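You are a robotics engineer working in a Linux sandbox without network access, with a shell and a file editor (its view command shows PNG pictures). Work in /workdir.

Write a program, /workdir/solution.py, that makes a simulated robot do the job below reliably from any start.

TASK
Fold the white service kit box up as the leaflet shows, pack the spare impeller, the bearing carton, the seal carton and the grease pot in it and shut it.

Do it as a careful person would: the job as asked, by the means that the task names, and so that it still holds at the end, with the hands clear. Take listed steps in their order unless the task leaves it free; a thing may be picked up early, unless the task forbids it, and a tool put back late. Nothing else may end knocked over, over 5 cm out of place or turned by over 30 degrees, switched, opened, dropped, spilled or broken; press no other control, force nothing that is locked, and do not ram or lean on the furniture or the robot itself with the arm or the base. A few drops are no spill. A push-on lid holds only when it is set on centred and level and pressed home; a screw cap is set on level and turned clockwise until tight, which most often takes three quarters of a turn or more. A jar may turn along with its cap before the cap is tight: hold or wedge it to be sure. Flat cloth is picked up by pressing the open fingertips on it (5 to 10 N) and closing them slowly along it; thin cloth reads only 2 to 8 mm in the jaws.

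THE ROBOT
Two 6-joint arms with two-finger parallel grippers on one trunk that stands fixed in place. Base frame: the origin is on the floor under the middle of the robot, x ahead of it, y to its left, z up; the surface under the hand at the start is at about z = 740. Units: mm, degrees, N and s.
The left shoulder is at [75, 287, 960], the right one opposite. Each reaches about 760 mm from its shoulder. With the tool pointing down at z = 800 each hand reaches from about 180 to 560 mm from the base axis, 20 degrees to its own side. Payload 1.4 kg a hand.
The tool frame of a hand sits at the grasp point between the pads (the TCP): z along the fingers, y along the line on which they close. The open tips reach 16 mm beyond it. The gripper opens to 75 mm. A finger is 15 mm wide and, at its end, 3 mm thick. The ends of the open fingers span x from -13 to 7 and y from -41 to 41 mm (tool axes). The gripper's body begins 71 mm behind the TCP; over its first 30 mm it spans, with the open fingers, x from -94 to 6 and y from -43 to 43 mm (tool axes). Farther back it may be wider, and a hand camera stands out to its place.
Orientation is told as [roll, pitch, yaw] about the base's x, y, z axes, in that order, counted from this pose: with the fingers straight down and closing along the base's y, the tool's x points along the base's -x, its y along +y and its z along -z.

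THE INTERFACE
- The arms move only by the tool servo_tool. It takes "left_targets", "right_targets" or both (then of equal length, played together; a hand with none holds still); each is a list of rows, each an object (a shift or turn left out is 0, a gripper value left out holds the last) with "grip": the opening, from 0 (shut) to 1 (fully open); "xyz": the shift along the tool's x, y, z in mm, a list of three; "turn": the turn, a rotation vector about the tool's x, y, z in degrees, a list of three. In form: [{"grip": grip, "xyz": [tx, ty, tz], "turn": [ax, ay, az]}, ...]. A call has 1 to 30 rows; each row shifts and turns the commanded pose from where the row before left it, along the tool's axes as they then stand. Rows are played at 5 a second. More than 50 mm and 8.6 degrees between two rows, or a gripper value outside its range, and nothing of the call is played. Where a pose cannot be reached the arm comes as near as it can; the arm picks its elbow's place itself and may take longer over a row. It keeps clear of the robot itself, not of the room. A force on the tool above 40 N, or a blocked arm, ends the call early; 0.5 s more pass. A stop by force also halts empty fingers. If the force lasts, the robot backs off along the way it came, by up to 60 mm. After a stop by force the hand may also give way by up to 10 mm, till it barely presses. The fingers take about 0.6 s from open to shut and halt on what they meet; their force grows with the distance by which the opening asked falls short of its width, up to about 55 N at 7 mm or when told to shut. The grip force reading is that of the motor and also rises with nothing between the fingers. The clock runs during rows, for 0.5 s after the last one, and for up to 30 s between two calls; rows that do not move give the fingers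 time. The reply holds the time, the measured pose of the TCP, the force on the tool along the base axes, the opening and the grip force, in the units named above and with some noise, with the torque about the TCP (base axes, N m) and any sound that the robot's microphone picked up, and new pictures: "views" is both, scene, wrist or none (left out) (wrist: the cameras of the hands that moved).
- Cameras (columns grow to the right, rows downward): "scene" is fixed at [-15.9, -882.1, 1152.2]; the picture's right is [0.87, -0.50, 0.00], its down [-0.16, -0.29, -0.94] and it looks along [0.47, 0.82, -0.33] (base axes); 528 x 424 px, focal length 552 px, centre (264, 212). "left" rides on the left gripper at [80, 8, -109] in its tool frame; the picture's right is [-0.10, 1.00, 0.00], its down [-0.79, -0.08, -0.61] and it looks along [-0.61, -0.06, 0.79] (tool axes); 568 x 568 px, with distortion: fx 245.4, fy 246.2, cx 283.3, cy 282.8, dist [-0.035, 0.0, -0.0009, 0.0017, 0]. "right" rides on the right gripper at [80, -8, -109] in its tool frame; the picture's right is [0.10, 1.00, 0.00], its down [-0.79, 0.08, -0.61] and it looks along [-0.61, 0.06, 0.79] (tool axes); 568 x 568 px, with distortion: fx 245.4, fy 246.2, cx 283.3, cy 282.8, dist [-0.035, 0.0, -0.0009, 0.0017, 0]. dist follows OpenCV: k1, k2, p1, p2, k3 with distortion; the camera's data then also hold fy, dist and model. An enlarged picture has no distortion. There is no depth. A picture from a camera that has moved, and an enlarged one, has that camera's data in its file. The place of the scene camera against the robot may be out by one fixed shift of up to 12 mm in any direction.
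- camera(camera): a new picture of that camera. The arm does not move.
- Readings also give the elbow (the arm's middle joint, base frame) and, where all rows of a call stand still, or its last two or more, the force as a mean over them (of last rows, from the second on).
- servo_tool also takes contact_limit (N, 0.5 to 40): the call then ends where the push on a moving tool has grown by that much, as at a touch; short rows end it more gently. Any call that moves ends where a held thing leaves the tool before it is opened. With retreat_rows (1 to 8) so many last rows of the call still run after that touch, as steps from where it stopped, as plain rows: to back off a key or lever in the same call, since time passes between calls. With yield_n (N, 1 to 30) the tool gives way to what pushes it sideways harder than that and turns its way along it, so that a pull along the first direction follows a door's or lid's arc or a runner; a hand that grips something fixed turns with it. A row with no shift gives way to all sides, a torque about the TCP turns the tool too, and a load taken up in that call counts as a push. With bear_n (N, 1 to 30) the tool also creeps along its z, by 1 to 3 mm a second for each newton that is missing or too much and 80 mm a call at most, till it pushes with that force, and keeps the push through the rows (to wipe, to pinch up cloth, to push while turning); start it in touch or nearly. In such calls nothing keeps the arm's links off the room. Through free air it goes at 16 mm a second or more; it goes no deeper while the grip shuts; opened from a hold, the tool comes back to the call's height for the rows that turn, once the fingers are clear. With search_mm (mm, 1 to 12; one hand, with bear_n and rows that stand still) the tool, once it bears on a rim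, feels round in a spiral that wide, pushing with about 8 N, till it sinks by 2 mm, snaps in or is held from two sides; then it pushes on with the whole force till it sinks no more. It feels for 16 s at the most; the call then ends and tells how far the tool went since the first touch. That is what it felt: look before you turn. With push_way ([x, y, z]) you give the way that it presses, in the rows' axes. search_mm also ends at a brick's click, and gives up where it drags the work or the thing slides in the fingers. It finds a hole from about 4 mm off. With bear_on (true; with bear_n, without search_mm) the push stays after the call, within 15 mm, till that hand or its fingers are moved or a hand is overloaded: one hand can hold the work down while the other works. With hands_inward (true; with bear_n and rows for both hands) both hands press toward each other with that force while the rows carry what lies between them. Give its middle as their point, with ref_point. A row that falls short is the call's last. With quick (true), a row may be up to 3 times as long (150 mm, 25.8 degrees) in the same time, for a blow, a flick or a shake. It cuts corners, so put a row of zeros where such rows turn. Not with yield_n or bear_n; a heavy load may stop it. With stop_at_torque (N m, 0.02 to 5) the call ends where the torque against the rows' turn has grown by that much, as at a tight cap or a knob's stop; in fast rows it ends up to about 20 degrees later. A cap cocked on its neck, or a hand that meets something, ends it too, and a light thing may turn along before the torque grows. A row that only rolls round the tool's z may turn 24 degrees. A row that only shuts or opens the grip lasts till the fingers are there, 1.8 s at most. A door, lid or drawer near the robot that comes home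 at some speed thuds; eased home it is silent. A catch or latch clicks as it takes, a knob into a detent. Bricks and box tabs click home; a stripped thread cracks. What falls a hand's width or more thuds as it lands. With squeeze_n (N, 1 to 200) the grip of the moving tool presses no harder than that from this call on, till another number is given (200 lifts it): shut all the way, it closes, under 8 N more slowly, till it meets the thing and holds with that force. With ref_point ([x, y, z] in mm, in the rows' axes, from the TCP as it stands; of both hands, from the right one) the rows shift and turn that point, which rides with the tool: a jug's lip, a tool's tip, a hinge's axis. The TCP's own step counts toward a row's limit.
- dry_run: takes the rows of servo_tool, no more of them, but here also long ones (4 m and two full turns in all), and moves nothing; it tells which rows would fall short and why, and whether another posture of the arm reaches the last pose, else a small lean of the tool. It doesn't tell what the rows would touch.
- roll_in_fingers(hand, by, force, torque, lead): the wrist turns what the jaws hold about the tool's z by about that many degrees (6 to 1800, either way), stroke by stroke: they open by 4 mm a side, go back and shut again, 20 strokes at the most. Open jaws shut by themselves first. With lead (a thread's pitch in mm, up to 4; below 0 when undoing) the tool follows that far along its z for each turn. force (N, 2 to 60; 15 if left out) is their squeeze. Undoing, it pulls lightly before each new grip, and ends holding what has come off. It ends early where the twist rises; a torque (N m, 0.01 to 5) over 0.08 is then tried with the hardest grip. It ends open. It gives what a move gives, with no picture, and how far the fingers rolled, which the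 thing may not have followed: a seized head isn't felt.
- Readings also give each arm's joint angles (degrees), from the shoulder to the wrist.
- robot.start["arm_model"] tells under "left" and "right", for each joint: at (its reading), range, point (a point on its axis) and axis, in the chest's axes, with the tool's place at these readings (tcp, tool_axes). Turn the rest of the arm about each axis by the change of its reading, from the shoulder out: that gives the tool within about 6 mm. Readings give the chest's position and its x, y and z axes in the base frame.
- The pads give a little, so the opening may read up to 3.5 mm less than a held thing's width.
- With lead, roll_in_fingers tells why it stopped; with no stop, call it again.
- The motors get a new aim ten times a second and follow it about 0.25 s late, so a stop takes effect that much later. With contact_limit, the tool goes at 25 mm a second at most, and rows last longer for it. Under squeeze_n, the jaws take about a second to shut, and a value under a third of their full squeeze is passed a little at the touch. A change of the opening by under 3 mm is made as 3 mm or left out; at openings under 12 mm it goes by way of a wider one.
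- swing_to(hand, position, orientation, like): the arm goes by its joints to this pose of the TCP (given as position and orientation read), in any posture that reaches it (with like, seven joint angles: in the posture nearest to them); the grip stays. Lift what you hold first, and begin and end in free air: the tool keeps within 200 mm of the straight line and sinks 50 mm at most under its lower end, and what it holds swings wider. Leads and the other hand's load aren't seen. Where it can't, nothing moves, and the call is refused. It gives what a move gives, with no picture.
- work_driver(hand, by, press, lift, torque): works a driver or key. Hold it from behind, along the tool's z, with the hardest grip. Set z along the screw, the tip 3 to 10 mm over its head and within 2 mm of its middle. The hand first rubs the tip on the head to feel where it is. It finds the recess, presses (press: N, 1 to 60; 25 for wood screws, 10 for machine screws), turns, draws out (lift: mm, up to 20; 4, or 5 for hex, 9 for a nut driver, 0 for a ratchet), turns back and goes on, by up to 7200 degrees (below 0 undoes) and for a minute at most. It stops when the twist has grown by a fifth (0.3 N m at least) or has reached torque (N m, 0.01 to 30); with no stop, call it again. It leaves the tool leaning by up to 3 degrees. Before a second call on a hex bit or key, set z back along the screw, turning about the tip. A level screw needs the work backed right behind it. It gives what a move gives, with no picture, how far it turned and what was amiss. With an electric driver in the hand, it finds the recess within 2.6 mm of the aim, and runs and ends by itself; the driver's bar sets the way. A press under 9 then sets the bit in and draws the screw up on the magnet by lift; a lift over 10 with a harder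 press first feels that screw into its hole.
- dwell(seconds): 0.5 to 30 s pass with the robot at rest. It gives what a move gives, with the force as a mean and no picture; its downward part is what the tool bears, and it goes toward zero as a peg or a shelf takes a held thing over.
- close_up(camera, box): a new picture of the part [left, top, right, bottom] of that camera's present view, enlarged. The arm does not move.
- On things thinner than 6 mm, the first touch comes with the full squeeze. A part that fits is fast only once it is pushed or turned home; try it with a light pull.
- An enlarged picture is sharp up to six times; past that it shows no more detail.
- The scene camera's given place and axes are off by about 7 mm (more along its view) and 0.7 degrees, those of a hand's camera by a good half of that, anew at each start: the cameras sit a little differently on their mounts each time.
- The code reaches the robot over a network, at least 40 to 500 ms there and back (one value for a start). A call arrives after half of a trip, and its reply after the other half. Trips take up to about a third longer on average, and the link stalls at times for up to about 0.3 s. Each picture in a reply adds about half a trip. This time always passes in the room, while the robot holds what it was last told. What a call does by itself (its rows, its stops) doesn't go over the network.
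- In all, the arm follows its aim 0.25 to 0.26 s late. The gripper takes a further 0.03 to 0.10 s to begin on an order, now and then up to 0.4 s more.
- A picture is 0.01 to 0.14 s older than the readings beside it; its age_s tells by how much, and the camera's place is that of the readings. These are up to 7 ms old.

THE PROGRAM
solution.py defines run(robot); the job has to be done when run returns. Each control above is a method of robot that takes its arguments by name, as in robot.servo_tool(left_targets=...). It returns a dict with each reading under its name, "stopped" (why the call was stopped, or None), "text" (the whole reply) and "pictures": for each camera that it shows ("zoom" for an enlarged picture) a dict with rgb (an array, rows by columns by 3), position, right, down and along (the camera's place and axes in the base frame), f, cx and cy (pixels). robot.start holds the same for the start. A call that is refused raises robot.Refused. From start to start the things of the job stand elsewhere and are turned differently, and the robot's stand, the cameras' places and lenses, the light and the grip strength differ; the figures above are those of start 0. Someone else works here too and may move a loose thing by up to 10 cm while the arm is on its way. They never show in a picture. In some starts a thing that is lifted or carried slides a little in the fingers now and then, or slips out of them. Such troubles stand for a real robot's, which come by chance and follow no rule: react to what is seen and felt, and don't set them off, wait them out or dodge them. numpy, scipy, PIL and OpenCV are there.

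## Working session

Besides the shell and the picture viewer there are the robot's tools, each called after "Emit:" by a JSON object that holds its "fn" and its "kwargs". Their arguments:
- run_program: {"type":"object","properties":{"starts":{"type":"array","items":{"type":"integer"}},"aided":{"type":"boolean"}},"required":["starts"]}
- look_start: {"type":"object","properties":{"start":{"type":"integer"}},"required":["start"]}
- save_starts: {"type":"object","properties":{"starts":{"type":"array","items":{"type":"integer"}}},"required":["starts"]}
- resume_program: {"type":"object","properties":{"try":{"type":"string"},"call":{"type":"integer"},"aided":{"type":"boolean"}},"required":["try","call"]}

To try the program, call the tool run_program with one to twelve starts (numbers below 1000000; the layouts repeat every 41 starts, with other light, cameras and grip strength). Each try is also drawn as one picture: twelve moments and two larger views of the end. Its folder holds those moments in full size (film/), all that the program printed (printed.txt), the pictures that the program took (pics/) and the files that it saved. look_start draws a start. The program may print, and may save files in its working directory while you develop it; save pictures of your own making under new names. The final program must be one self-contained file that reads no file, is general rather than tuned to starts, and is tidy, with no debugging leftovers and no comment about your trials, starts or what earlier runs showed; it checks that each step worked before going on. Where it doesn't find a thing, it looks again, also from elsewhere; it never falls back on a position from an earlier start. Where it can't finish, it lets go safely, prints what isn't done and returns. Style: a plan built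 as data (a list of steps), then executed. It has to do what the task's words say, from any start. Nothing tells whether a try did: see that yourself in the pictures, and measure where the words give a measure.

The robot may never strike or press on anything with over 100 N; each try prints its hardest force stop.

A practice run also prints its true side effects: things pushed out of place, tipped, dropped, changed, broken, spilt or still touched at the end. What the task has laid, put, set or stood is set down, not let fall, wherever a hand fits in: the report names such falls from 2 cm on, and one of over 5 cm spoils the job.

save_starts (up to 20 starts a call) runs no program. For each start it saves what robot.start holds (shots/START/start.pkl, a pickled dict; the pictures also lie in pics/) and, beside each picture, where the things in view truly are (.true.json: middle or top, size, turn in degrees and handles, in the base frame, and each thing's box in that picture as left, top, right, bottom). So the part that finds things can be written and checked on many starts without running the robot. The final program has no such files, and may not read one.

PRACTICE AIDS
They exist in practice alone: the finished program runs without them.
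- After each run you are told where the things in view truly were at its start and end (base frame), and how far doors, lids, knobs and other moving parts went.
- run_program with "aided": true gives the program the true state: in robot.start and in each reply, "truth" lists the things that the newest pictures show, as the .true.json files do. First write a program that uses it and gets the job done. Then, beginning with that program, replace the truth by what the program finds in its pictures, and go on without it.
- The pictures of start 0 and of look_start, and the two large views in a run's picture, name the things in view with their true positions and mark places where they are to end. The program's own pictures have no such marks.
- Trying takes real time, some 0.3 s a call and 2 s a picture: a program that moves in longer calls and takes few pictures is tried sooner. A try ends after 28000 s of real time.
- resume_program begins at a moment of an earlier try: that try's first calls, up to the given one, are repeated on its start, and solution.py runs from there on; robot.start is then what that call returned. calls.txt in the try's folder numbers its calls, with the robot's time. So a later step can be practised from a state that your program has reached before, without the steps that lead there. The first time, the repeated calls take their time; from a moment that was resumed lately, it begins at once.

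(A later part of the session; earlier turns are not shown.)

```bash
cd /workdir; cat src/p5_packing.py; cat dev/dv.py
```

```text
# --------------------------------------------------------------------------- keeping track of things

def survey(rig):
    """Find the blank, the bench and the items, and learn the errors of the arms and cameras."""
    views = list(rig.first.values())
    find_blank(rig, views)
    rig.bench = find_bench(views, rig.box)
    for hand in HANDS:
        s, middle, fingers_seen = side_of(hand), rig.box.point([0, 30, 0]), False
        out = unit((middle - shoulder(hand)) * [1, 1, 0])
        near = middle - out * max((middle - shoulder(hand)) @ out - 400, 30) + 110 * Z
        aims = [Aim(np.array([350, -380.0 * s, 950]), turn(Z, -5 * s) @ DOWN @ turn(Y, -25), FULL_OPENING)]
        for heading, pitch, roll, back in ((0, 10, 0, 40), (-60, 25, 20, -10), (60, 25, -25, 20), (0, 40, 0, 30), (80, 15, 25, -20)):
            axes = turn(cross(out, Z), pitch) @ turn(out, roll * s) @ tool_axes(-Z, turn(Z, heading * s) @ -out)
            aims.append(Aim(near - out * back, axes, FULL_OPENING))
        for aim in aims:
            if min(rig.margins(hand, [aim], rig.box).values()) > 3:
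                rig.approach(hand, aim)
                fingers_seen = fingers_seen or rig.belief.see_fingers(rig.view(hand, (170, 130, 400, 360)))
                views.append(rig.view(hand))
                rig.belief.see_box(views[-1])
        rig.park(hand)
    views += look_round(rig)
    for view in views:
        view.eye, view.axes = rig.belief.camera(*view.source, rig.belief.x)
    rig.bench = find_bench(views, rig.box)
    spot_items(rig, views)


def find_blank(rig, views):
    """Try the flat blank either way round; if neither fits, look from the watch posts too."""
    for _ in range(2):
        fits = []
        for yaw in (0, 180):
            belief = deepcopy(rig.belief)
            belief.x[PLACE] = find_box(views, Box((420, 0, yaw), 0 * rig.box.angles), np.arange(yaw - 90, yaw + 90, 6))
            belief.nudged(15, 3)
            fits.append((sum(belief.see_box(copy(view)) or 0 for view in views) / len(views), belief))
        share, belief = max(fits, key=lambda fit: fit[0])
        rig.belief.x[PLACE] = belief.x[PLACE]
        if share > 0.55:
            rig.belief = belief
            for view in views:
                view.eye, view.axes = belief.camera(*view.source, belief.x)
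            return
        rig.bench = find_bench(views, rig.box)
        views = look_round(rig)
    raise Trouble("the blank was not found")


def look_round(rig):
    """Whole pictures from both watch posts and from the fixed camera."""
    for hand in sorted(HANDS, key=lambda hand: -rig.aim[hand].p[2]):
        rig.park(hand)
    return [rig.view(camera) for camera in (*HANDS, "scene")]


def inspect(rig, likely):
    """Measure the box from both watch posts; `likely` gives the creases that may have moved and their likely angles."""
    former = deepcopy(rig.belief)
    for name, angle in likely.items():
        rig.belief.expect(name, angle, 20)
    rig.belief.nudged(5, 2)
    try:
        rig.belief = measure_box(rig, former.box, list(likely))
    except Trouble:
        rig.belief = former
        raise
    for item in rig.items:
        if item.inside is not None:
            item.place = rig.box.point(item.inside)


def measure_box(rig, before, unsure):
    """The belief that fits the box best: it is sought where it should be, then farther and farther afield."""
    for hand in sorted(HANDS, key=lambda hand: -rig.aim[hand].p[2]):
        rig.park(hand)
    fits = []
    for reach in (0, 60, 220):
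        belief = deepcopy(rig.belief)
        if reach:
            yaws = belief.x[PLACE][2] + np.arange(-1, 1.01, 20 / reach) * reach / 4
            belief.x[PLACE] = find_box(look_round(rig), belief.box, yaws, reach)
        corners = np.r_[belief.box.corners(), Box(belief.box.place, before.angles).corners()]
        views = [rig.close_view(hand, corners, 20) for hand in HANDS]
        fits.append(fit_box(belief, views, before, unsure))
        if fits[-1][0] > 0.7:
            break
    share, belief = max(fits, key=lambda fit: fit[0])
    if share < 0.5:
        raise Trouble("the box can't be made out")
    return belief


def fit_box(belief, views, before, unsure):
    """Find the box's place by its sure parts, then the unsure creases; returns the share of rim found and the belief.

    If that moves the box, the creases are sought once more from its new place."""
    for _ in range(3):
        trial = deepcopy(belief)
        if unsure:
            rough = deepcopy(belief)
            for view in views:
                rough.see_box(view, unsure)
            box = rough.box
            box = find_shape(views, [box, box.folded({name: before.angle(name) for name in unsure})], unsure)
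            trial.x[PLACE] = box.place
            for name in unsure:
                trial.expect(name, box.angle(name), 2)
        start = trial.box
        share = np.mean([trial.see_box(view) or 0 for view in views])
        if norm(trial.box.corners(["base"]) - start.corners(["base"])).max() < 3:
            break
        belief.x[PLACE] = trial.x[PLACE]
    return share, trial


def spot_items(rig, views):
    """Find the items that are lost, or whose places these views show bare."""
    for item in rig.items:
        if item.place is None or (bare_table(views, item.top(0.5)).mean() > 0.7
                                  and max(view.at(view.mask(item.colour), item.top(0.5)).mean() for view in views) < 0.2):
            place = find_item(views, item, rig.bench, rig.box)
            if place is not None:
                item.settle(place + Z * CARD * (rig.box.distances(place[None] + CARD * Z).min() < 2), rig.box)


def search(rig, item):
    """Look for a lost item from one place after another."""
    views = look_round(rig)
    posts = [(hand, x, y, heading) for x, y, heading in ((350, 380, 5), (400, 130, -30), (300, 450, 40)) for hand in HANDS]
    for hand, x, y, heading in posts:
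        spot_items(rig, views)
        if item.place is not None:
            return
        s = side_of(hand)
        with suppress(Trouble):
            rig.approach(hand, Aim(np.array([x, -s * y, 960.0]), turn(Z, -s * heading) @ DOWN @ turn(Y, -20), FULL_OPENING))
            views.append(rig.view(hand))
    raise Trouble(f"the {item.name} was not found")


# --------------------------------------------------------------------------- handling the items

SLOTS = list(product((-44, 44), (-32, 30)))     # where the items go: clear of the wings and the flap


def gripping(item, place, heading, pitch, opening, **rest):
    """The fingertips stand on either side of an item, level with its underside."""
    axes = turn(Z, heading) @ DOWN @ turn(Y, -pitch)
    return Aim(place, axes, opening, np.array([lowest_x(axes), 0, TIP]), item=item, **rest)


def taking(item):
    def path(box, heading, pitch):
        low = gripping(item, item.place, heading, pitch, FULL_OPENING)
        return [low.backed(55).shifted(-12 * low.axes[:, 0]), low.shifted(28 * Z), low]
    return path


def setting(item):
    def path(box, spot, heading, pitch):
        low = gripping(item, np.array(spot), heading, pitch, item.width, bite=12)
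        loose = replace(low, opening=min(item.width + 14, FULL_OPENING), bite=0)
        height = 40 + 40 * (spot[2] > TABLE + 1)
        return [low.shifted(height * Z), low, loose, loose.shifted(height * Z)]
    return path


def sight_item(rig, hand, item):
    """Measure an item's place in a close picture; returns by how much it was off, or None if it isn't there."""
    view = rig.close_view(hand, item.corners(), 45)
    seen = fit_item(view, item)
    if seen is None and item.inside is not None and view.at(view.mask("card") & ~view.mask(item.colour), item.top(0.5)).mean() < 0.5:
        return 0
    if seen is None:
        return item.lose()
    shift, turned = seen.place - item.place, item.square * ((seen.yaw - item.yaw + 45) % 90 - 45)
    item.settle(seen.place, rig.box)
    item.yaw += turned
    return norm(shift) + abs(turned) / 2


def plan_shift(rig, item, spots, headings, pitches):
    """The hand, and its ways to take an item and to set it down; a carton is best taken square on."""
    options = []
    for skews in ((0,), (-12, 12), (-24, 24)) if item.square else ((-30, 0, 30),):
        grips = [item.yaw + quarter + skew for quarter in range(0, 360, 90) for skew in skews]
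        for hand, pitch in product(HANDS, pitches):
            takes = rig.rank(taking(item), product(grips, [pitch]), [hand])
            sets = takes and rig.rank(setting(item), product(spots, headings, [pitch]), [hand])
            if sets:
                score = soft_min([takes[0].score, sets[0].score, 14]) - abs(pitch) / 15 - item.square * skews[-1] / 3
                options.append((score, hand, takes[0].way, sets[0].way))
    if not options:
        raise OutOfReach(f"the {item.name} can't be reached")
    return max(options, key=lambda option: option[0])[1:]


def shift_item(rig, item, spots, headings, pitches):
    """Take an item and set it down at one of these spots."""
    for _ in range(7):
        if item.place is None:
            search(rig, item)
        hand, (heading, pitch), (spot, *way) = plan_shift(rig, item, spots, headings, pitches)
        rig.approach(hand, taking(item)(rig.box, heading, pitch)[0])
        yaw, off = item.yaw, sight_item(rig, hand, item)
        if off is not None and off < 9:
            break
    else:
        raise Trouble(f"the {item.name} can't be made out")
    _, over, low = taking(item)(rig.box, heading + item.yaw - yaw, pitch)
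    rig.go(hand, over, step=15, rest=1)
    rig.go(hand, low.shifted(4 * Z), replace(low, force=-1.5 * Z), step=6, rest=1)
    rise = rig.where(hand)[2] - low.p[2]
    if rise > 13:
        raise Trouble(f"a finger landed on the {item.name}")
    low = low.shifted(max(rise + 0.5, 0) * Z)
    rig.go(hand, low, rest=1)
    rig.held[hand] = held = replace(low, opening=item.width, bite=12)
    rig.go(hand, held, rest=5, squeeze_n=20)
    rig.go(hand, held.shifted(40 * Z), step=10, rest=1)
    if abs(rig.opening(hand) - item.width) > 8:
        raise Trouble(f"the {item.name} is not in the fingers")
    box, spot = rig.box, np.array(spot)
    rig.approach(hand, setting(item)(box, spot, *way)[0])
    if spot[2] > TABLE + 1:
        rig.look(hand)
        spot = rig.box.point(box.local(spot))
    set_down(rig, hand, spot, *way)


def set_down(rig, hand, spot, heading, pitch):
    """Lower the held item until it bears on what is under it, then let go."""
    item = rig.held[hand].item
    above, low, loose, clear = setting(item)(rig.box, spot, heading, pitch)
    rig.go(hand, above, low.shifted(12 * Z), step=10, rest=1)
    rig.go(hand, replace(low, force=-3 * Z), step=4, rest=2)
    rise = max(rig.where(hand)[2] - low.p[2], 0) * Z
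    rig.go(hand, low.shifted(rise), rest=1)
    rig.go(hand, loose.shifted(rise), rest=3, squeeze_n=200)
    del rig.held[hand]
    item.settle(low.p, rig.box)
    item.yaw, item.missed = heading, ()
    rig.go(hand, clear, step=12, rest=1)
    sight_item(rig, hand, item)


def set_aside(rig, item, places):
    """Put an item on a bare spot that the box, at any of these places, leaves free."""
    spots = rig.bench.spots
    others = [thing.distances(spots) - 75 for thing in rig.items if thing is not item and thing.place is not None]
    free = np.min([Box(place, rig.box.angles).distances(spots).min(0) - 115 for place in places] + others, 0) > 0
    spots = spots[free & (abs(spots[:, 1]) > 380) & (spots[:, 1] * item.place[1] > 0)]
    spots = spots[np.argsort(norm(abs(spots[:, :2]) - [380, 450]))[:4]]
    shift_item(rig, item, list(map(tuple, spots)), range(-90, 91, 30), (-18, 0, 15, 30, 45))


def rake(rig, item, distance=130):
    """Draw an item nearer that lies too far for a grip: the arm reaches out flat and the fingertips press on its top."""
    def path(box, heading, dip, roll):
        out = turn(Z, heading) @ X
        axes = tool_axes(out * cosd(dip) - Z * sind(dip), -Z) @ turn(Z, roll)
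        top = Aim(item.place + item.height * Z + 5 * out, axes, 0, np.array([lowest_x(axes), 0, TIP]), -3.5 * Z - 1.2 * out, item=item)
        drawn = top.shifted(-distance * out)
        return [top.eased().shifted(40 * Z - 30 * out), top, drawn, drawn.eased().shifted(50 * Z)]

    hand, way = rig.choose(path, product(range(-30, 31, 10), (20, 27, 35), (-90, -75, -60, 60, 75, 90)))
    rig.approach(hand, path(rig.box, *way)[0])
    if sight_item(rig, hand, item) is None:
        raise Trouble(f"the {item.name} can't be made out")
    _, top, drawn, clear = path(rig.box, *way)
    rig.land({hand: top})
    start = rig.where(hand)
    rig.go(hand, drawn, step=8, rest=2)
    item.place = item.place + (rig.where(hand) - start) * [1, 1, 0]
    rig.go(hand, rig.here(hand), clear, step=15)


def packed(item):
    return item.inside is not None and abs(item.inside[:2] - SLOTS).max(1).min() < 13


def pack(rig, item):
    """Put an item in a free corner of the tray, after first fetching it nearer if need be."""
    if item.place is None:
        search(rig, item)
    box = rig.box
    spots = [box.point([*slot, CARD]) for slot in SLOTS]
    spots = [tuple(spot) for spot in spots
             if all(thing is item or thing.place is None or thing.distances(spot) > item.width / 2 + 3 for thing in rig.items)]
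    own_row = [spot for spot in spots if (spot[1] - box.origin[1]) * item.place[1] > 0]
    for choice in (own_row, spots):
        with suppress(OutOfReach):
            return shift_item(rig, item, choice, box.place[2] + np.arange(0, 360, 90 if item.square else 30), (0, 15))
    for fetch in (partial(set_aside, places=[box.place]), rake):
        with suppress(OutOfReach):
            return fetch(rig, item)
    item.lose()
    raise Trouble(f"the {item.name} is out of reach")
"""development helpers: counting robot, checkpoints, truth printing, overlays"""
import sys,pickle,os,time,traceback; sys.path.insert(0,'/workdir/dev')
from core import *
import core
np.set_printoptions(precision=1,suppress=True,linewidth=170)
SH={'':'box','right side':'RS','left side':'LS','right front ear':'RFE','left front ear':'LFE','right back ear':'RBE','left back ear':'LBE','front wall':'FW','wall top':'WT','inner wall':'IW','back wall':'BW','lid':'LID','lid flap':'FL','right lid wing':'RW','left lid wing':'LW'}
PN={'RS':'right side','LS':'left side','RFE':'right front ear','LFE':'left front ear','RBE':'right back ear','LBE':'left back ear','FW':'front wall','WT':'wall top','IW':'inner wall','BW':'back wall','LID':'lid','FL':'flap','RW':'right wing','LW':'left wing'}
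AB={v:k for k,v in PN.items()}
def angles(r):
    o={}
    for t in r.get('truth',[]):
        n=t['name'][22:]
        if t['name'].startswith('white') and n in SH: o[SH[n]]=t['now'] if 'now' in t else (*t['centre'],t['yaw'],t['tilt'])
    return o
def things(r): return {i.name:(*t['centre'],t['yaw'],t['tilt']) for t in r.get('truth',[]) for i in KIT if t['name'].endswith(i.name) and not t['name'].startswith('goal') and 'centre' in t}
def log(*a): open('log.txt','a').write(' '.join(map(str,a)).replace('np.float64','')+'\n')
f0=lambda v:','.join(f'{c:.0f}' for c in v).replace('-0,','0,')
class Count:
    def __init__(s,robot,n=0): s._r=robot; s.n=n; s.start=robot.start; s.Refused=robot.Refused; s.last=robot.start; s.true=angles(robot.start); s.things=things(robot.start)
    def __getattr__(s,k):
        f=getattr(s._r,k)
        def g(**kw):
            s.n+=1; r=f(**kw); s.last=r
            s.true.update(angles(r)); s.things.update(things(r))
            if r.get('stopped') or (k=='servo_tool' and 'short' in r['text']): log('ODD',s.n,r.get('stopped'),[l for l in r['text'].split('\n') if 'short' in l])
            snd=re.findall('heard:.*',r.get('text',''))
            if snd: log('SOUND',s.n,snd)
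            return r
        return g
def small(v):
    v=copy(v); v.rgb=None if v.rgb is None else v.rgb.astype(np.uint8); v.masks={}; v.__dict__.pop('red',None); v.__dict__.pop('bright',None); return v
def big(v): v.rgb=v.rgb.astype(np.float32); return v
def save(rig,name):
    d={k:v for k,v in rig.__dict__.items() if k!='robot'}; d['reply']={k:v for k,v in rig.reply.items() if k!='pictures'}
    d['first']={k:small(v) for k,v in rig.first.items()}
    for v in d['first'].values(): v.rgb=v.arms=None
    os.makedirs('ck',exist_ok=True); pickle.dump((rig.robot.n,d,rig.robot.true),open(f'ck/{rig.robot.n}.pkl','wb'))
def load(robot,run,call):
    import glob
    n,d,true=pickle.load(open(glob.glob(f'/workdir/runs/{run}*/ck/{call}.pkl')[0],'rb')); rig=Rig.__new__(Rig); rig.__dict__={"caution":{"other arm":0,"body":0},"attempt":0,**d}; rig.robot=Count(robot,n); rig.robot.true={**true,**rig.robot.true}
    return rig
def snap(rig,c=(0,0,30),half=60):
    u=rig.first['scene'].project(rig.box.point(c)); x0=np.clip(u[0]-half*1.245,0,528-2.49*half); y0=np.clip(u[1]-half,0,424-2*half)
    rig.robot.close_up(camera='scene',box=[int(x0),int(y0),int(x0+2.49*half),int(y0+2*half)])
def overlay(view,name):
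    im=cv2.resize(np.clip(view.rgb[...,::-1],0,255).astype(np.uint8),None,fx=1.25,fy=1.25)
    if hasattr(view,'marks'):
        for u,g in zip(view.project(view.marks[0]),view.marks[1]): cv2.circle(im,tuple(int(c*1.25+.6) for c in u),1,(0,200,0) if g else (0,0,255),-1)
    if name: os.makedirs('fit',exist_ok=True); cv2.imwrite(f'fit/{name}.jpg',im)
    return im
RIG=[None]; SEEN=[]; LAST={}; CHEAT=[False]
def install():
  _see=Belief.see_box
  def see(self,view,unsure=()):
    b=deepcopy(self); r=_see(self,view,unsure); SEEN[:]=SEEN[-3:]+[(b,view,r)]
    if not unsure and RIG[0]: overlay(view,f'{RIG[0].robot.n:04d}_{view.source[0]}_{int(100*(r or 0))}')
    return r
  Belief.see_box=see
  _play=Rig.play
  def play(self,poses,rows_per_call,*pa,**o):
    try: _play(self,poses,rows_per_call,*pa,**o)
    finally:
        B=self.box; s=f'{self.robot.n} {sys._getframe(3 if sys._getframe(2).f_code.co_name=="go" else 2).f_code.co_name[:9]}'
        for h in poses:
            a=self.aim[h]; p,R=self.pose(h)
            s+=f' {h[0]}@{f0(B.local(self.where(h)))} e{f0(B.axes.T@(self.where(h)-a.p))} r{f0(B.axes.T@rotvec(R@a.axes.T))} F{f0(B.axes.T@self.felt(h))} w{self.opening(h):.0f}/{self.reply[h+"_finger_force"]:.0f}'
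        for k,v in angles(self.robot.last).items():
            if k=='box':
                if k not in LAST or max(abs(np.subtract(v,LAST[k])))>1.5: s+=f' box{f0(v)}'; LAST[k]=v
            elif abs(v-LAST.get(k,0))>1.2: s+=f' {k}={v:.0f}'; LAST[k]=v
        for k,v in things(self.robot.last).items():
            if k in LAST and max(abs(np.subtract(v,LAST[k])))>3: s+=f' {k[:3]}{f0(v)}'
            LAST[k]=v
        log(s)
  Rig.play=play
  def look(self,hand):
    SEEN.clear()
    try: _look(self,hand)
    finally:
      if (SEEN[0][2] or 1)<.5:
        log('LOOK',self.robot.n,*[f'{s or 0:.2f}' for _,_,s in SEEN]); os.makedirs('obs',exist_ok=True)
        for k,(b,v,s) in enumerate(SEEN): pickle.dump((b,[small(v)],b.box,[],dict(self.robot.true)),open(f'obs/look{k}_{self.robot.n:04d}.pkl','wb'))
  _look=Rig.look; Rig.look=look
  _cp=Rig.choose_pair; _ch=Rig.choose
  def rnd(r): return re.sub(r'(\d\.\d)\d+',r'\1',str(r))
  def cp(self,*a): r=_cp(self,*a); self.rehearsing or log('  pair',rnd(r)); return r
  def ch(self,*a): r=_ch(self,*a); self.rehearsing or log('  choose',rnd(r)); return r
  Rig.choose_pair=cp; Rig.choose=ch
  _fb=core.fit_box
  def fb(belief,views,before,unsure):
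    rig=RIG[0]; os.makedirs('obs',exist_ok=True); pickle.dump((belief,[small(v) for v in views],before,unsure,dict(rig.robot.true)),open(f'obs/{rig.robot.n:04d}.pkl','wb'))
    r=_fb(belief,views,before,unsure); rig.share=r[0]; return r
  core.fit_box=fb
  _in=core.inspect
  def ins(rig,likely):
    try: _in(rig,likely)
    finally:
        B=rig.box; T=rig.robot.true; o=[]; bad=False
        for k,v in sorted(T.items()):
            if k=='box': o.append('@'+f0((v[0],v[1],v[3]))+' d'+f0(change_to(Box((v[0],v[1],v[3]),B.angles),B.place))+(f' tilt{v[4]}' if v[4] else '')); continue
            b=B.angle(PN[k])
            if PN[k] in likely or abs(b-v)>4: o.append(f'{k}={v:.0f}'+(f'/{b:.0f}' if abs(b-v)>2 else ''))
            if CHEAT[0] and abs(b-v)>5: rig.belief.expect(PN[k],v,1)
        if 'box' not in T or not rig.robot.last.get('truth'): o=['@'+f0(B.place)]+[f'{AB[k]}~{B.angle(k):.0f}' for k in likely]
        log('SEEN',rig.robot.n,f't{rig.reply["time"]:.0f} s{getattr(rig,"share",0):.2f}',*o)
    save(rig,'')
  core.inspect=ins
  _pf=core.perform
  def pf(rig,step): log('STEP',rig.robot.n,step.name); return _pf(rig,step)
  core.perform=pf
  _si=core.sight_item
  def si(rig,hand,item):
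    r=_si(rig,hand,item); t=rig.robot.things.get(item.name)
    log('ITEM',rig.robot.n,item.name[:4],hand[0],'none' if r is None else f'off{r:.0f}',item.place is not None and '@'+f0(item.place),t and item.place is not None and f'd{f0(item.place[:2]-t[:2])} y{(item.yaw-t[3]+45)%90-45:.0f} tilt{t[4]}'); return r
  core.sight_item=si
  _fi=core.fit_item
  def fi(view,item):
    os.makedirs('obs',exist_ok=True); pickle.dump((small(view),item,RIG[0].robot.things.get(item.name)),open(f'obs/item{RIG[0].robot.n:04d}.pkl','wb')); return _fi(view,item)
  core.fit_item=fi
  core.print=lambda *a: log('SAYS',RIG[0].robot.n,*a)
def begin(robot):
    install(); rig=RIG[0]=Rig(Count(robot)); survey(rig); T=rig.robot.things; b=rig.robot.true.get('box')
    log('SURVEY',rig.robot.n,f't{rig.reply["time"]:.0f}',int(rig.bench.edge),f0(rig.bench.leaflet),b and 'd'+f0(change_to(Box((b[0],b[1],b[3]),rig.box.angles),rig.box.place)),*[i.name[:3]+('-' if i.place is None else f0(i.place[:2]-T[i.name][:2]) if i.name in T else '?') for i in rig.items])
    save(rig,''); return rig
def resume(robot,run,call):
    install(); rig=RIG[0]=load(robot,run,call); return rig
def carry_on(rig,first=0,last=99):
    plan=core.make_plan(rig)
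    try:
        for k,st in enumerate(plan):
            if first<=k<=last and not core.perform(rig,st): log('FAILED',k,st.name); return False
    except Exception: log('CRASH',traceback.format_exc()); return False
    log('END',rig.robot.n,rig.reply['time']); return True
def filming(rig,fn,where,half=40):
    old=Rig.play
    def p(self,poses,*a,**k):
        old(self,poses,*a,**k)
        if fn in (sys._getframe(3).f_code.co_name,sys._getframe(2).f_code.co_name): snap(self,where(self),half)
    Rig.play=p
```

```bash
cd /workdir; cat src/p4_folding.py
```

```text
# --------------------------------------------------------------------------- folding

CREASE_MOMENT = 1.35e-3     # N m for each mm of a crease's length, once it yields
CREASE_YIELD, CREASE_SET = 10.0, 0.56
SETTING_TIME = 5.0          # s for which a fold is held; it then keeps 0.6 of its angle


def rest_after(angle):
    """The angle to which a crease springs back from this one."""
    return CREASE_SET * max(angle - CREASE_YIELD, 0)


def crease_moment(name, rest, angle):
    """The moment that holds a crease at an angle, N m."""
    share = np.clip((angle - rest) / (rest / CREASE_SET + CREASE_YIELD - rest), 0, 1)
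    return CREASE_MOMENT * norm(PANEL[name].corners[1] - PANEL[name].corners[0]) * share


def crease_frame(box, name, along):
    """A point on a crease, the ways out to the panel when flat, along the crease and up."""
    panel = PANEL[name]
    out, axis, up = (box.way(way, panel.parent) for way in (panel.out, panel.axis, Z))
    return box.point(panel.hinge, panel.parent) + axis * along, out, axis, up


def edge_spots(name):
    """Places along a crease from which the panel's far edge is straight ahead."""
    panel = PANEL[name]
    offsets = panel.corners - panel.hinge
    ends = offsets[offsets @ panel.out > panel.width - 0.5] @ panel.axis
    shares = (0.4, 0.6) if name == "inner wall" else (0.2, 0.5, 0.8)
    return [ends.min() + np.ptp(ends) * share for share in shares]


def rolled(out, up, roll, flip, lean):
    """Tool axes that close across a crease, with the hand's top rolled inward and leaned along it."""
    y, z = flip * (out * cosd(roll) + up * sind(roll)), out * sind(roll) - up * cosd(roll)
    return np.c_[cross(y, z), y, z] @ turn(Y, lean)


def lowest_x(axes):
    """The x of the fingertips' end that comes lowest."""
    return 0.5 - 5.5 * np.clip(axes[2, 0] * 10, -1, 1)


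def cleared(aim):
    """The pose above an aim from which the hand is free to travel."""
    return aim.backed(45).shifted(35 * Z)


def pressing(spots, force, against=np.zeros(3), shapes=()):
    """The path and its variants for shut fingers that press the card down while the box takes these shapes."""
    def path(box, spot, heading, ahead, aside):
        axes = tool_axes(np.array([ahead, aside, -1]), turn(Z, heading) @ X)
        aim = Aim(box.point([*spot, CARD]), axes, 0, np.array([lowest_x(axes), 0, TIP]), against - force * Z)
        return [replace(pose, shape=shape) for shape in ({}, *shapes) for pose in (aim, cleared(aim))]
    return path, product(spots, range(0, 360, 45), (-0.2, 0.1, 0.4), (-0.8, -0.4, 0, 0.4, 0.8))


def steadiness(bench, work, holds):
    """For each hold, a margin against the work turning the box on the table or tipping it over the table's edge."""
    edge = np.array([bench.edge, 0, TABLE])
    turning = abs(cross(work.p - holds.p[:, None], work.force)[..., 2]).max(1) / (36 * np.maximum(-holds.force[:, 2], 12))
    pinning = cross(holds.p - edge, holds.force)[:, 1] + cross(work.p - edge, work.force)[:, 1].min()
    return np.minimum(25 * (1 - turning), pinning / 20)


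class Hold:
    """While it lasts, the helping hand presses the card down, and the working hand is at its first aim."""

    def __init__(self, rig, path, ways, helping, helps):
        self.rig, self.path, self.helping = rig, path, helping
        self.hand, self.way, self.help = rig.choose_pair(path, ways, helping, helps, partial(steadiness, rig.bench))

    def __enter__(self):
        rig, helper = self.rig, other(self.hand)
        aims = self.path(rig.box, *self.way)
        rig.approach(self.hand, aims[0])
        rig.look(self.hand)
        press, above = self.helping(rig.box, *self.help)[:2]
        rig.travel(helper, above)
        rig.land({helper: press})
        rig.belief.nudged(1.5, 0.4)
        rig.look(self.hand)
        return self

    def __exit__(self, trouble, *_):
        rig, helper = self.rig, other(self.hand)
        if not trouble:
            rig.go(helper, rig.aim[helper].eased(), cleared(rig.aim[helper]), step=20)


def lift_edge(rig, name, span=64):
    """Start a fold: one fingertip presses inside the crease, the other squeezes the edge, the hand rolls."""
    width = PANEL[name].width
    pressing_down, rolling = (-3.5, 23, -1.5, 7), [(0, 27, 4.5, 7), (4, 27, 4.5, 7), (9, 27, 4.5, 6.5), (15, 26, 4.5, 5.5), (22, 24, 4.5, 4)]

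    def straddle(box, along, flip, roll, press=0.0, lift=0.0, inward=0.0, opening=FULL_OPENING, bite=0):
        hinge, out, _, up = crease_frame(box, name, along)
        axes, force = rolled(out, up, roll, flip, 0), lift * (up * cosd(roll) - out * sind(roll))
        tip = np.array([lowest_x(axes), -flip * (opening / 2 + np.clip(1.5 + roll / 3, 0, 3)), TIP])
        return Aim(hinge - out * (span + 3 - width) + up * CARD / 2, axes, opening, tip,
                   force - press * up - inward * out, cross(flip * axes[:, 1] * opening / 1000, force), bite)

    def squeezing(box, along, flip, roll, press, lift, inward):
        return straddle(box, along, flip, roll, press, lift, inward, span - roll / 6, 26)

    def path(box, *way):
        return [*[squeezing(box, *way, *state) for state in (*rolling[::-1], pressing_down)], straddle(box, *way, -3).shifted(35 * Z)]

    def at(*state):
        return squeezing(box, *way, *state).shifted(off)

    hand, way = rig.choose(path, product(edge_spots(name), (1, -1)))
    rig.approach(hand, path(rig.box, *way)[-1], rig.sweep(hand, path(rig.box, *way)))
    rig.look(hand)
    box = rig.box
    rig.go(hand, straddle(box, *way, -3.5).shifted(10 * Z), step=15)
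    rig.go(hand, straddle(box, *way, -3.5, 2), step=4, rest=1)
    touch = straddle(box, *way, -3.5, 2, 0, 1.5, span)
    rig.track(hand, [touch] * 2, most=6, step=3, rest=2)
    off = rig.where(hand) - touch.p
    squeeze, pressed = (12, 14, 10)[rig.attempt % 3], at(*pressing_down)
    stages = [(replace(pressed, bite=0), {})] * 2 + [(pressed, {"rest": 3, "squeeze_n": force}) for force in (7, squeeze)]
    stages += [(at(*state), {"swing": 0.8, "persist": 2}) for state in rolling]
    trim = 0.0
    for aim, options in stages:
        rig.go(hand, replace(aim, force=aim.force + trim * Z), **options)
        trim = np.clip(trim + 0.6 * (aim.force - rig.felt(hand))[2], -7, 4)
    loose = [straddle(box, *way, *state).shifted(off + up * Z) for *state, up in ((5, 8, 0), (5, 8), (-3, 40))]
    rig.go(hand, at(5, 14, 0, 4), *loose, rest=1, persist=2)
    rig.go(hand, loose[-1].shifted(35 * Z), step=25, squeeze_n=200)


def raise_edge(rig, name, angle, tip, thrust):
    """Start a fold: the pad of an open finger thrusts against the edge of `tip` and carries it up."""
    width = (PANEL[tip].hinge - PANEL[name].hinge) @ PANEL[name].out + PANEL[tip].width

    def touch(box, along, flip, skew, a, onward=0.0, thrust=0.0, lead=0.0):
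        hinge, out, _, up = crease_frame(box, name, along)
        axes = rolled(out, up, 0.2 * a - 5, flip, 0) @ turn(Z, skew)
        pad = np.array([0.5, flip * FULL_OPENING / 2, TIP - min(width * sind(box.angle(name)) + CARD / 2, 10)])
        force = onward * (up * cosd(a) - out * sind(a)) - thrust * min(1, (100 - a) / 85) * (out * cosd(a) + up * sind(a))
        return Aim(hinge + width * (out * cosd(a + lead) + up * sind(a + lead)), axes, FULL_OPENING, pad, force, shape={name: a})

    def path(box, *way):
        rest = box.angle(name)
        beside = touch(box, *way, rest).shifted(7 * box.way(PANEL[name].out, PANEL[name].parent))
        return [beside.shifted((18 + width * sind(angle)) * Z), beside, *[touch(box, *way, a, need + 0.6, thrust, 300 / width) for a in (rest, 15, angle)]]

    need = crease_moment(name, 0, 90) / width * 1000
    out = rig.box.way(PANEL[name].out)
    with Hold(rig, path, product(edge_spots(tip), (1, -1), (0, -12, 12)), *pressing(behind(name), 10 + 1.2 * thrust, 0.35 * thrust * out)) as hold:
        hand, way, box = hold.hand, hold.way, rig.box
        rest, beside = box.angle(name), path(box, *way)[1]
        rig.go(hand, beside.shifted(8 * Z))
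        rig.go(hand, replace(beside, force=-1.5 * Z), step=4, rest=1)
        rig.go(hand, touch(box, *way, rest, -1.5, 2), rest=1)
        rig.go(hand, touch(box, *way, rest, -1, thrust))
        low, a, extra = rig.where(hand)[2] - width * sind(rest), rest, 0.0
        for _ in range(25):
            aim = touch(box, *way, a, need + extra, thrust, 300 / width)
            rig.go(hand, aim, step=3)
            before, a = a, np.degrees(np.arcsin(np.clip((rig.where(hand)[2] - low) / width, 0, 1)))
            extra += 0.6 * (a - before < 120 / width)
            if a > angle or extra > 2.5 or (touch(box, *way, a).p - rig.where(hand)) @ out > 25:
                break
        rig.go(hand, rig.here(hand).shifted(5 * out), path(box, *way)[0])


def behind(name, backs=(50, 90, 130)):
    """Places on a panel's parent that lie behind its crease."""
    panel, parent = PANEL[name], PANEL[PANEL[name].parent]
    spots = [panel.hinge - panel.out * back + panel.axis * along for back in backs for along in range(-60, 61, 30)]
    return [tuple(spot[:2]) for spot in spots if (spot @ parent.normals.T < (parent.corners * parent.normals).sum(1) - 14).all()]


def pushing(box, name, along, roll, flip, lean, need, depth, opening=0):
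    """A finger whose back touches a panel's outside near its edge; `need` N at the edge turn the panel."""
    panel = PANEL[name]
    out, radial, onward = box.way(panel.out), box.way(panel.out, name), box.way(Z, name)
    angle = (atand(radial[2], radial @ out) + 45) % 360 - 45
    edge = box.point(panel.hinge + panel.axis * along + panel.out * panel.width - Z * CARD / 2, name)
    axes = rolled(out, Z, roll, flip, lean)
    if angle < 90 + roll:       # the edge lies against the finger's back, where only friction carries it up
        p = edge + (out * sind(roll) - Z * cosd(roll)) * depth + flip * axes[:, 1] * (3 + depth / 6)
        slope = min(90 - angle, 9 - roll)
        force = (Z * sind(slope) - out * cosd(slope)) * need / sind(angle + slope)
    else:
        p = edge - radial * depth * 0.8 - onward * (1 + 3.5 * cosd(angle - 90 - roll))
        force = onward * need * panel.width / (panel.width - depth * 0.8)
    return Aim(p, axes, opening, np.array([lowest_x(axes), -flip * opening / 2, TIP]), force)


def fold_over(rig, name, angle):
    """Push a lifted panel over to an angle while the other hand holds its parent down."""
    width = PANEL[name].width

    def path(box, along, flip, lean, first, last):
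        rest, out = box.angle(name), box.way(PANEL[name].out)

        def at(a):
            roll, depth = np.interp(a, (30, 90), (first, last)), np.interp(a, (60, 90), (min(width * sind(rest), 12), 12))
            need = np.interp(a, (22, 36, 60, 90), (900, 1150, 1150, 900)) * crease_moment(name, rest, a + 4) / width
            need += np.interp(a, (134, 146), (0, 4))        # then the ears bend too
            return replace(pushing(box.folded({name: a}), name, along, roll, flip, lean, need, depth), shape={name: a})
        beside = at(rest).eased().shifted(8 * out)
        pushes = [at(a) for a in np.r_[np.linspace(rest, 132, 10), np.linspace(132, angle, 4)[1:]]]
        back = [at(a).eased() for a in np.linspace(angle, 0.55 * angle, 4)[1:]]
        return [beside.shifted(30 * Z), beside, *pushes, *back, back[-1].shifted(4 * out + 35 * Z)]

    ways = product(edge_spots(name), (1, -1), (-25, 0, 25, 45), np.array([-30, -20]) + max(rig.box.angle(name), 10), (0, 20))
    with Hold(rig, path, ways, *pressing(behind(name, (50, 90)), 20, shapes=[{name: a} for a in (90, 120, angle)])) as hold:
        hand, aims, out = hold.hand, path(rig.box, *hold.way), rig.box.way(PANEL[name].out)
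        rig.go(hand, aims[0], aims[1].shifted(8 * Z), step=15)
        rig.go(hand, replace(aims[1], force=-Z), step=3, rest=1)
        off = Z * np.clip((rig.where(hand) - aims[1].p)[2], -2, 3)
        rig.go(hand, aims[1].shifted(off + 1.5 * Z), aims[2].shifted(off + 1.5 * Z), aims[3].shifted(off - 2 * Z), step=3, rest=1)
        off = off + out * np.clip((rig.where(hand) - aims[3].p) @ out, -12, 0)
        aims = [aim.shifted(off) for aim in aims]
        rig.go(hand, *[aim.shifted(-3 * Z) for aim in aims[4:6]], step=3)
        rig.track(hand, aims[6:-4] + aims[-5:-4] * 2, free=rig.box.way(PANEL[name].axis), step=4)
        rig.wait(SETTING_TIME)
        rig.go(hand, *aims[-4:], step=15)


def twist_ear(rig, name, last=154):
    """Pinch an ear from above and turn it round its crease while the other hand holds the base."""
    ear, side = PANEL[name], PANEL[name].parent

    def path(box, flip, upright, lean, ahead):
        rest = box.angle(name)

        def at(a, opening=CARD, upright=upright):
            shape = {side: upright, name: a}
            bent = box.folded(shape)
            out, top = bent.way(ear.out, name), bent.way(PANEL[side].out, name)
            pinch = bent.point(ear.hinge + ear.out * (32 if flip < 0 else 36) + PANEL[side].out * 2, name)
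            axes = tool_axes(-top * cosd(lean) + out * sind(lean), flip * out)
            torque = bent.way(ear.axis, name) * crease_moment(name, rest, a) * (opening == CARD)
            return Aim(pinch, axes, opening, torque=torque, bite=9 * (opening == CARD), shape=shape, touching=(name, side))
        first, final = replace(at(rest + ahead, 60), p=at(rest, 60, box.angle(side)).p, shape={}), at(90, 30, 87)
        return [first.backed(40), first, *[at(a) for a in np.linspace(rest + ahead, last, 6)],
                at(90, upright=87).eased(), final, final.backed(40)]

    ways = product((1, -1), (78, 85), (-20, 0, 20), (0, 15))
    with Hold(rig, path, ways, *pressing(product((-40, 0, 40), (-120, -50, 50, 120)), 12)) as hold:
        hand, aims = hold.hand, path(rig.box, *hold.way)
        rig.go(hand, *aims[:2])
        rig.pinch(hand, aims[2], 30)
        rig.go(hand, *aims[3:-3], swing=7, rest=1)
        rig.wait(SETTING_TIME)
        rig.go(hand, *aims[-3:], swing=8, step=15, squeeze_n=200)


def tip_up(rig, name, angle):
    """Start a fold from its other end: one hand keeps the panel flat, the other pinches a side and tips the box up."""
    panel = PANEL[name]

    def tipped(a):
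        return {name: a, "lying": name}

    def path(box, side, v, flip, lean):
        def at(a, opening=CARD, lift=0.0):
            shape = {**tipped(a), side: box.angle(side) - 0.25 * a * ("side" in name)}
            bent, wall = box.folded(shape), PANEL[side]
            axes = tool_axes(bent.way(Y * sind(lean) - wall.out * cosd(lean), side), bent.way(flip * Y))
            return Aim(bent.point(wall.hinge + 33 * wall.out + v * Y, side), axes, opening, force=lift * bent.way(Z),
                       bite=9 * (opening == CARD), shape=shape, touching=(side,))
        lifting = [at(a, lift=2.5) for a in np.linspace(0, angle, 7)[1:]]
        return [at(0, 30).backed(45), at(0, 30), at(0), *lifting, *[at(a) for a in np.linspace(angle, 0, 5)[1:]], at(0, 30), at(0, 30).backed(45)]

    sides = [side for side in ("left side", "right side") if side != name]
    ways = product(sides, *(((-30, 30), (1, -1), (-30, 0, 30)) if "side" in name else ((-15,), (1, -1), (15, 30, 45, 55))))
    spots = [tuple(panel.hinge + 24 * panel.out + along * panel.axis)[:2] for along in (-40, -15, 15, 40)]
    with Hold(rig, path, ways, *pressing(spots, 21, shapes=[tipped(angle)])) as hold:
        hand, aims = hold.hand, path(rig.box, *hold.way)
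        rig.go(hand, *aims[:2])
        rig.pinch(hand, aims[2], 30)
        rig.go(hand, *aims[3:9], swing=5)
        rig.wait(SETTING_TIME)
        rig.go(hand, *aims[9:11], swing=5)
    rig.go(hand, *aims[11:], swing=5, squeeze_n=200)


def swing_lid(rig, last=165):
    """Put the shut fingers behind the lifted lid and push it up and over, so that both its creases set."""
    def shape(a):
        return {"back wall": min(a, 90), "lid": max(a - 90, 0)}

    def path(box, along, flip, first, lean):
        rest = box.angle("back wall") + box.angle("lid")

        def at(a, off=0.0, force=1.5, deep=1):
            bent = box.folded(shape(a))
            roll, under = np.interp(a, (20, 100, 160), (first, -25, -10)), np.interp(a, (20, 60, 150), (15, 20, 80))
            gap = max(under * sind(roll + 90 - a), 0) + 4 + off
            axes = rolled(box.way(Y), Z, roll, flip, lean)
            return Aim(bent.point([along, 343 - under * deep, -gap], "flap"), axes, 0, force=bent.way(force * Z, "flap"),
                       shape=shape(a), touching=("flap",), alone=a > 125)
        back = [replace(at(a, force=0), shape={}, touching=("flap", "lid"), alone=True) for a in np.linspace(last, 80, 4)[1:]]
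        return [at(rest, 12, 0, -1.5), at(rest, 12, 0), *map(at, np.r_[np.linspace(rest, 125, 7), np.linspace(125, last, 4)[1:]]), *back, back[-1].backed(40)]

    ways = product((-45, 0, 45), (1, -1), (-55, -40), (-30, 0, 30))
    with Hold(rig, path, ways, *pressing(product((-45, 0, 45), (-40, -25)), 14, shapes=[shape(125)])) as hold:
        hand, aims = hold.hand, path(rig.box, *hold.way)
        rig.go(hand, *aims[:9], step=15)
    for name, angle in shape(125).items():
        rig.belief.expect(name, angle, 10)
    rig.park(other(hand))
    rig.go(hand, *aims[9:-4], step=15)
    rig.wait(SETTING_TIME)
    rig.go(hand, *aims[-4:], step=20)


def change_to(box, goal):
    return np.r_[goal[:2] - box.place[:2], wrapped(goal[2] - box.place[2])]


def carry(rig, goal):
    """Pinch a standing wall and slide the box to a new place."""
    change = change_to(rig.box, goal)

    def path(box, u, v, flip, lean):
        thick = CARD if abs(u) > 90 else 10
        axes = rolled(box.way(X if thick == CARD else Y), Z, 0, flip, lean)
        first = Aim(box.point([u, v, 36]), axes, thick, bite=9, touching=tuple(INDEX))
        aims = []
        for share in np.linspace(0, 1, 5):
            moved = Box(box.place + change * share, box.angles)
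            aims.append(replace(first, p=moved.point([u, v, 36]), axes=moved.axes @ box.axes.T @ axes, shape={"place": tuple(moved.place)}))
        before, after = (replace(aim, opening=30, bite=0) for aim in (aims[0], aims[-1]))
        return [before.backed(40), before, *aims, after, after.backed(40)]

    walls = {"left side": (-96.5, -30), "right side": (96.5, -30), "inner wall": (0, -83.2)}
    spots = [spot for name, spot in walls.items() if rig.box.angle(name) > 80]
    hand, way = rig.choose(path, [(*spot, flip, lean) for spot, flip, lean in product(spots, (1, -1), (-30, 0, 30))])
    aims = path(rig.box, *way)
    rig.approach(hand, aims[0], rig.sweep(hand, aims))
    rig.look(hand)
    aims = path(rig.box, *way)
    rig.go(hand, *aims[:2])
    rig.pinch(hand, aims[2], 30)
    rig.go(hand, *aims[3:-2], step=12, rest=2)
    rig.belief.x[PLACE] += change
    rig.go(hand, *aims[-2:], squeeze_n=200)


def twist_panel(rig, name, pinches, carried, last):
    """Pinch a panel of the lid and turn it round its crease while the other hand holds the base.

    `pinches` are places on the flat blank; `carried` are the angles by which the lid may give way meanwhile."""
    panel, moving = PANEL[name], (name, "back wall", "lid")

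    def path(box, pinch, flip, lean, ahead, given):
        rest = np.array([box.angle(crease) for crease in moving])

        def at(angles, opening=CARD):
            shape = dict(zip(moving, angles))
            bent, inward = box.folded(shape), turn(Z, lean) @ -Y
            axes = tool_axes(bent.way(inward, name), bent.way(flip * cross(inward, Z), name))
            torque = bent.way(panel.axis, name) * crease_moment(name, rest[0], angles[0]) * (opening == CARD)
            return Aim(bent.point([*pinch, CARD / 2], name), axes, opening, torque=torque, bite=9 * (opening == CARD),
                       shape=shape, touching=(name,))
        first, final = rest + [ahead, 0, 0], np.array([last, *(rest[1:] + given * np.array([0.6, 0.4]))])
        start = replace(at(first, 40), p=at(rest).p, shape={})
        loose = max(0.6 * last, first[0]), *(rest[1:] + final[1:]) / 2
        return [start.backed(35), start, *map(at, np.linspace(first, final, 7)), at(loose).eased(), at(loose, 22), at(loose, 22).backed(30)]

    ways = product(pinches, (1, -1), (-45, -30, -15, 0, 15, 30, 45), (0, 20), carried)
    with Hold(rig, path, ways, *pressing(product((-55, 0, 55), (-45, -10)), 12)) as hold:
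        hand, aims = hold.hand, path(rig.box, *hold.way)
        rig.go(hand, *aims[:2])
        rig.pinch(hand, aims[2], 40)
        for aim in aims[3:-3]:
            rig.go(hand, aim, swing=7, persist=2)
        rig.wait(SETTING_TIME)
        rig.go(hand, *aims[-3:], swing=8, step=15, squeeze_n=200, persist=2)


def twist_wing(rig, name):
    twist_panel(rig, name, [(123 * np.sign(PANEL[name].hinge[0]), 274)], (0, 20), 152)


def twist_flap(rig):
    """The flap is left well short of square: it then presses on the front wall and keeps the lid shut."""
    twist_panel(rig, "flap", [(-40, 329), (40, 329)], (0, -12), 100)


def shut_lid(rig):
    """One hand stands the back wall up and lowers the lid; the other holds the front wall as a shoehorn for the flap."""
    def horn(box, u, flip, lean):
        def at(roll, gap, outward=0, down=0):
            return Aim(box.point([u, -78, 54]), rolled(box.way(-Y), Z, -roll, flip, lean), gap,
                       np.array([0.5, -flip * gap / 2, TIP - 11]), box.way([0, -outward, -down]), touching=tuple(INDEX))
        return [at(45, 27, 0, 4), at(45, 27).shifted(45 * Z), at(35, 30, 0, 1), at(25, 35), at(14, 40), at(14, 40).backed(50)]

    def path(box, along, flip, lean, last):
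        back, lid = box.angle("back wall"), box.angle("lid")

        def at(upright, over, reach, push, drag=0.0, off=0.0):
            a, shape = upright + over, {"back wall": upright, "lid": over}
            bent, axes = box.folded(shape), rolled(box.way(Y), Z, np.interp(a, (45, 110, 180), (-60, -45, last)), flip, lean)
            spot = [along, 137.5 + reach, -off - np.interp(a, (45, 90, 160), (8, 4, 0))]
            return Aim(bent.point(spot, "lid"), axes, 0, force=bent.way([0, drag * push, push], "lid"), shape=shape, touching=("lid",))
        reach, low = np.interp(back + lid, (45, 85), (140, 15)), max(back, 42)
        sliding = [at(back + (low - back) * share, lid + 10 * share, reach + (15 - reach) * share, 0.5 + share) for share in (0, 0.33, 0.67, 1)]
        rising = [at(a, lid + 14, 18, np.interp(a, (42, 90), (1, 3.5))) for a in np.linspace(low, 90, 4)[1:]]
        climbing = [at(90, *state, 0.6) for state in ((57, 35, 3.5), (61, 65, 2.5), (63, 95, 2), (64, 115, 2))]
        closing = [at(90, over, 110, push, 0.2) for over, push in ((63, 4), (66, 7), (72, 8), (78, 8), (82, 9))]
        return [at(back, lid, reach, 0, off=15).backed(35), at(back, lid, reach, 0, off=15), *sliding, *rising, *climbing, *closing,
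                at(90, 90, 110, 12, 0.2)]

    with Hold(rig, path, product((-30, 0, 30), (1, -1), (-30, 0, 30), (-30, -15)), horn, product((-25, 0, 25), (1, -1), (-20, 0, 20))) as hold:
        hand, helper, aims = hold.hand, other(hold.hand), path(rig.box, *hold.way)
        horns = horn(rig.box, *hold.help)
        for aim in aims[:14]:
            rig.go(hand, aim, step=8)
        for aim in horns[2:5]:
            rig.go(helper, aim, swing=3)
        for aim in aims[14:-1]:
            rig.go(hand, aim, step=4, rest=1)
        rig.go(helper, horns[5])
    for share in (0.1, 0.4, 0.7, 1):
        if rig.where(hand)[2] > aims[-1].p[2]:
            rig.go(hand, replace(aims[-1], force=aims[-1].force * share), step=3, rest=2)
    rig.wait(SETTING_TIME)
    rig.go(hand, aims[-1].eased().shifted(15 * Z), step=5)
    rig.go(hand, aims[-1].eased().shifted(120 * Z + 60 * rig.box.way(Y)), step=20)


def roll_front(rig, opening=58):
    """Push the front wall up and the inner wall over it, then squeeze the two until the tabs click."""
    names = "front wall", "wall top", "inner wall"

    def straddle(box, along, flip, lean, v, z, gap, roll=0, inner=False, **load):
        """The fingertip outside the wall, or the inner one, is at v and z."""
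        axes = rolled(box.way(-Y), Z, roll, flip, lean)
        return Aim(box.point([-along, v, z]), axes, gap, np.array([lowest_x(axes), (0.5 - inner) * flip * gap, TIP]),
                   shape=dict(zip(names, (90, 90, np.interp(z, (20, 52), (90, 10))))), **load)

    def from_flat(box, roll, *way):
        rest, out = [box.angle(name) for name in names], box.way(-Y)

        def push(angles, need, depth=14):
            shape = dict(zip(names, angles))
            tilt = np.interp(sum(angles), (40, 120), (-10, roll))
            return replace(pushing(box.folded(shape), "inner wall", way[0], tilt, *way[1:], need, depth, opening), shape=shape)
        under = push(rest, 0.6, 18)
        beside = under.eased().shifted(12 * out)
        rising = [under] + [push((a, rest[1] + 4, rest[2] + 3), 2.2, 18) for a in np.linspace(rest[0] + 10, 90, 6)]
        over = [push((88, a, 10), 4) for a in np.linspace(15, 60, 4)]
        down = [straddle(box, *way, -48, z, 56, inner=True, force=pull * out - 7 * Z) for z, pull in ((59, 2), (49, 1.5), (43, 0))]
        return [beside.shifted(40 * Z), beside, *rising, *over, *down]

    def from_half_rolled(box, _, *way):
        """The outer finger stands the front wall up before the inner one comes down on the inner wall."""
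        rest, out = box.angle(names[0]), box.way(-Y)
        rising = [replace(straddle(box, *way, -89 - 35 * cosd(a), 35 * sind(a), 62, -25, force=-push * out), shape={names[0]: a}, touching=names)
                  for a, push in zip(np.linspace(rest, 88, 4), (0, 2, 4, 6))]
        beside = rising[0].shifted(12 * out)
        return [beside.shifted(45 * Z), beside, *rising, straddle(box, *way, -90, 35, 44, -10, force=-4 * out - 7 * Z, touching=names)]

    def squeezes(box, way, z):
        """Lift the tabs over the base to their slots, then draw the inner wall down."""
        return [straddle(box, *way, -88, z, 10, tilt, force=-down * Z, bite=10, touching=names)
                for tilt, down in ((5, 3), (-6, 3), (10, 7), (10, 18))]

    def path(box, *way):
        begun = sum(box.angle(name) for name in names) > 125
        return (from_half_rolled if begun else from_flat)(box, *way) + squeezes(box, way[1:], 9)

    ways = product((0, 10), (-15, 15), (1, -1), (-20, 0, 20))
    with Hold(rig, path, ways, *pressing([(u, v) for u in (-20, 0, 20) for v in (30, 50)], 18)) as hold:
        hand, box, way, aims = hold.hand, rig.box, hold.way[1:], path(rig.box, *hold.way)
        rig.go(hand, *aims[:2])
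        for aim in aims[2:-4]:
            rig.go(hand, aim, step=6, persist=3)
        rig.heard = ""
        for down in (3, 10, 16):
            rig.go(hand, straddle(box, *way, -87.5, 9, 31, 5, force=-down * Z), step=5, rest=1, squeeze_n=10, persist=3)
            if rig.where(hand)[2] < TABLE + 15:
                break
        for z in (11, 17, 17):
            for aim, squeeze in zip(squeezes(box, way, z), (45, 45, 8, 12)):
                if "click" not in rig.heard:
                    rig.go(hand, aim, rest=3, squeeze_n=squeeze, persist=3)
            if "click" in rig.heard:
                break
            rig.go(hand, *[straddle(box, *way, -90, up, 17, 5) for up in (9, 20)], step=5, rest=1, persist=3)
        free, top = straddle(box, *way, -95, 12, 24), straddle(box, *way, -83.5, 54, 0)
        rig.go(hand, free, free.backed(58), top.shifted(12 * Z), step=20, squeeze_n=200)
        if "click" in rig.heard:
            rig.go(hand, top, replace(top, force=-18 * Z), step=4, rest=2)
            rig.go(hand, top, top.backed(40), step=15)


def drag(rig, goal, force=12):
    """Slide the blank over the table, pressing it down with both hands."""
    start, change = rig.box.place, 1.1 * change_to(rig.box, goal)
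    spots = [list(product((-50, 0, 50), vs)) for vs in ((-120, -50), (160, 220))]
    count = int(max(norm(change[:2]) / 20, abs(change[2]) / 5)) + 1

    def path(box, spot, heading, ahead, aside, count=1):
        axes = tool_axes(np.array([ahead, aside, -1]), turn(Z, heading) @ X)
        points = [Box(start + change * share, box.angles).point([*spot, CARD]) for share in np.linspace(0, 1, count + 1)]
        pull = unit(points[1] - points[0]) * 0.42 * force
        aims = [Aim(p, axes, 0, np.array([lowest_x(axes), 0, TIP]), pull - force * Z) for p in points]
        return [aims[0].eased().shifted(40 * Z), *aims, aims[-1].eased().shifted(40 * Z)]

    ways = [list(product(part, range(0, 360, 90), (-0.2, 0.1, 0.4, 0.7), (-0.4, 0, 0.4))) for part in spots]
    hand, *chosen = rig.choose_pair(path, ways[0], path, ways[1], lambda work, holds: 99 + 0 * holds.opening)
    paths = {h: path(rig.box, *way, count) for h, way in zip((hand, other(hand)), chosen)}
    rig.approach(hand, paths[hand][0])
    rig.travel(other(hand), paths[other(hand)][0])
    rig.look(hand)
    rig.move({h: [aims[1].eased(), replace(aims[1], force=-force * Z), *aims[1:-1]] for h, aims in paths.items()}, step=8, rest=2)
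    spots = [rig.where(h) for h in paths]
    rig.move({h: [rig.here(h), rig.here(h).shifted(60 * Z)] for h in paths}, step=20)
    before = [aims[1].p for aims in paths.values()]
    turned = atand(*(spots[1] - spots[0])[1::-1]) - atand(*(before[1] - before[0])[1::-1])
    middle = np.mean(spots, 0) + turn(Z, turned) @ (rig.box.origin - np.mean(before, 0))
    rig.belief.x[PLACE] = *middle[:2], start[2] + wrapped(turned)
    rig.belief.nudged(0.15 * norm(change[:2]), 0.15 * abs(change[2]))
```

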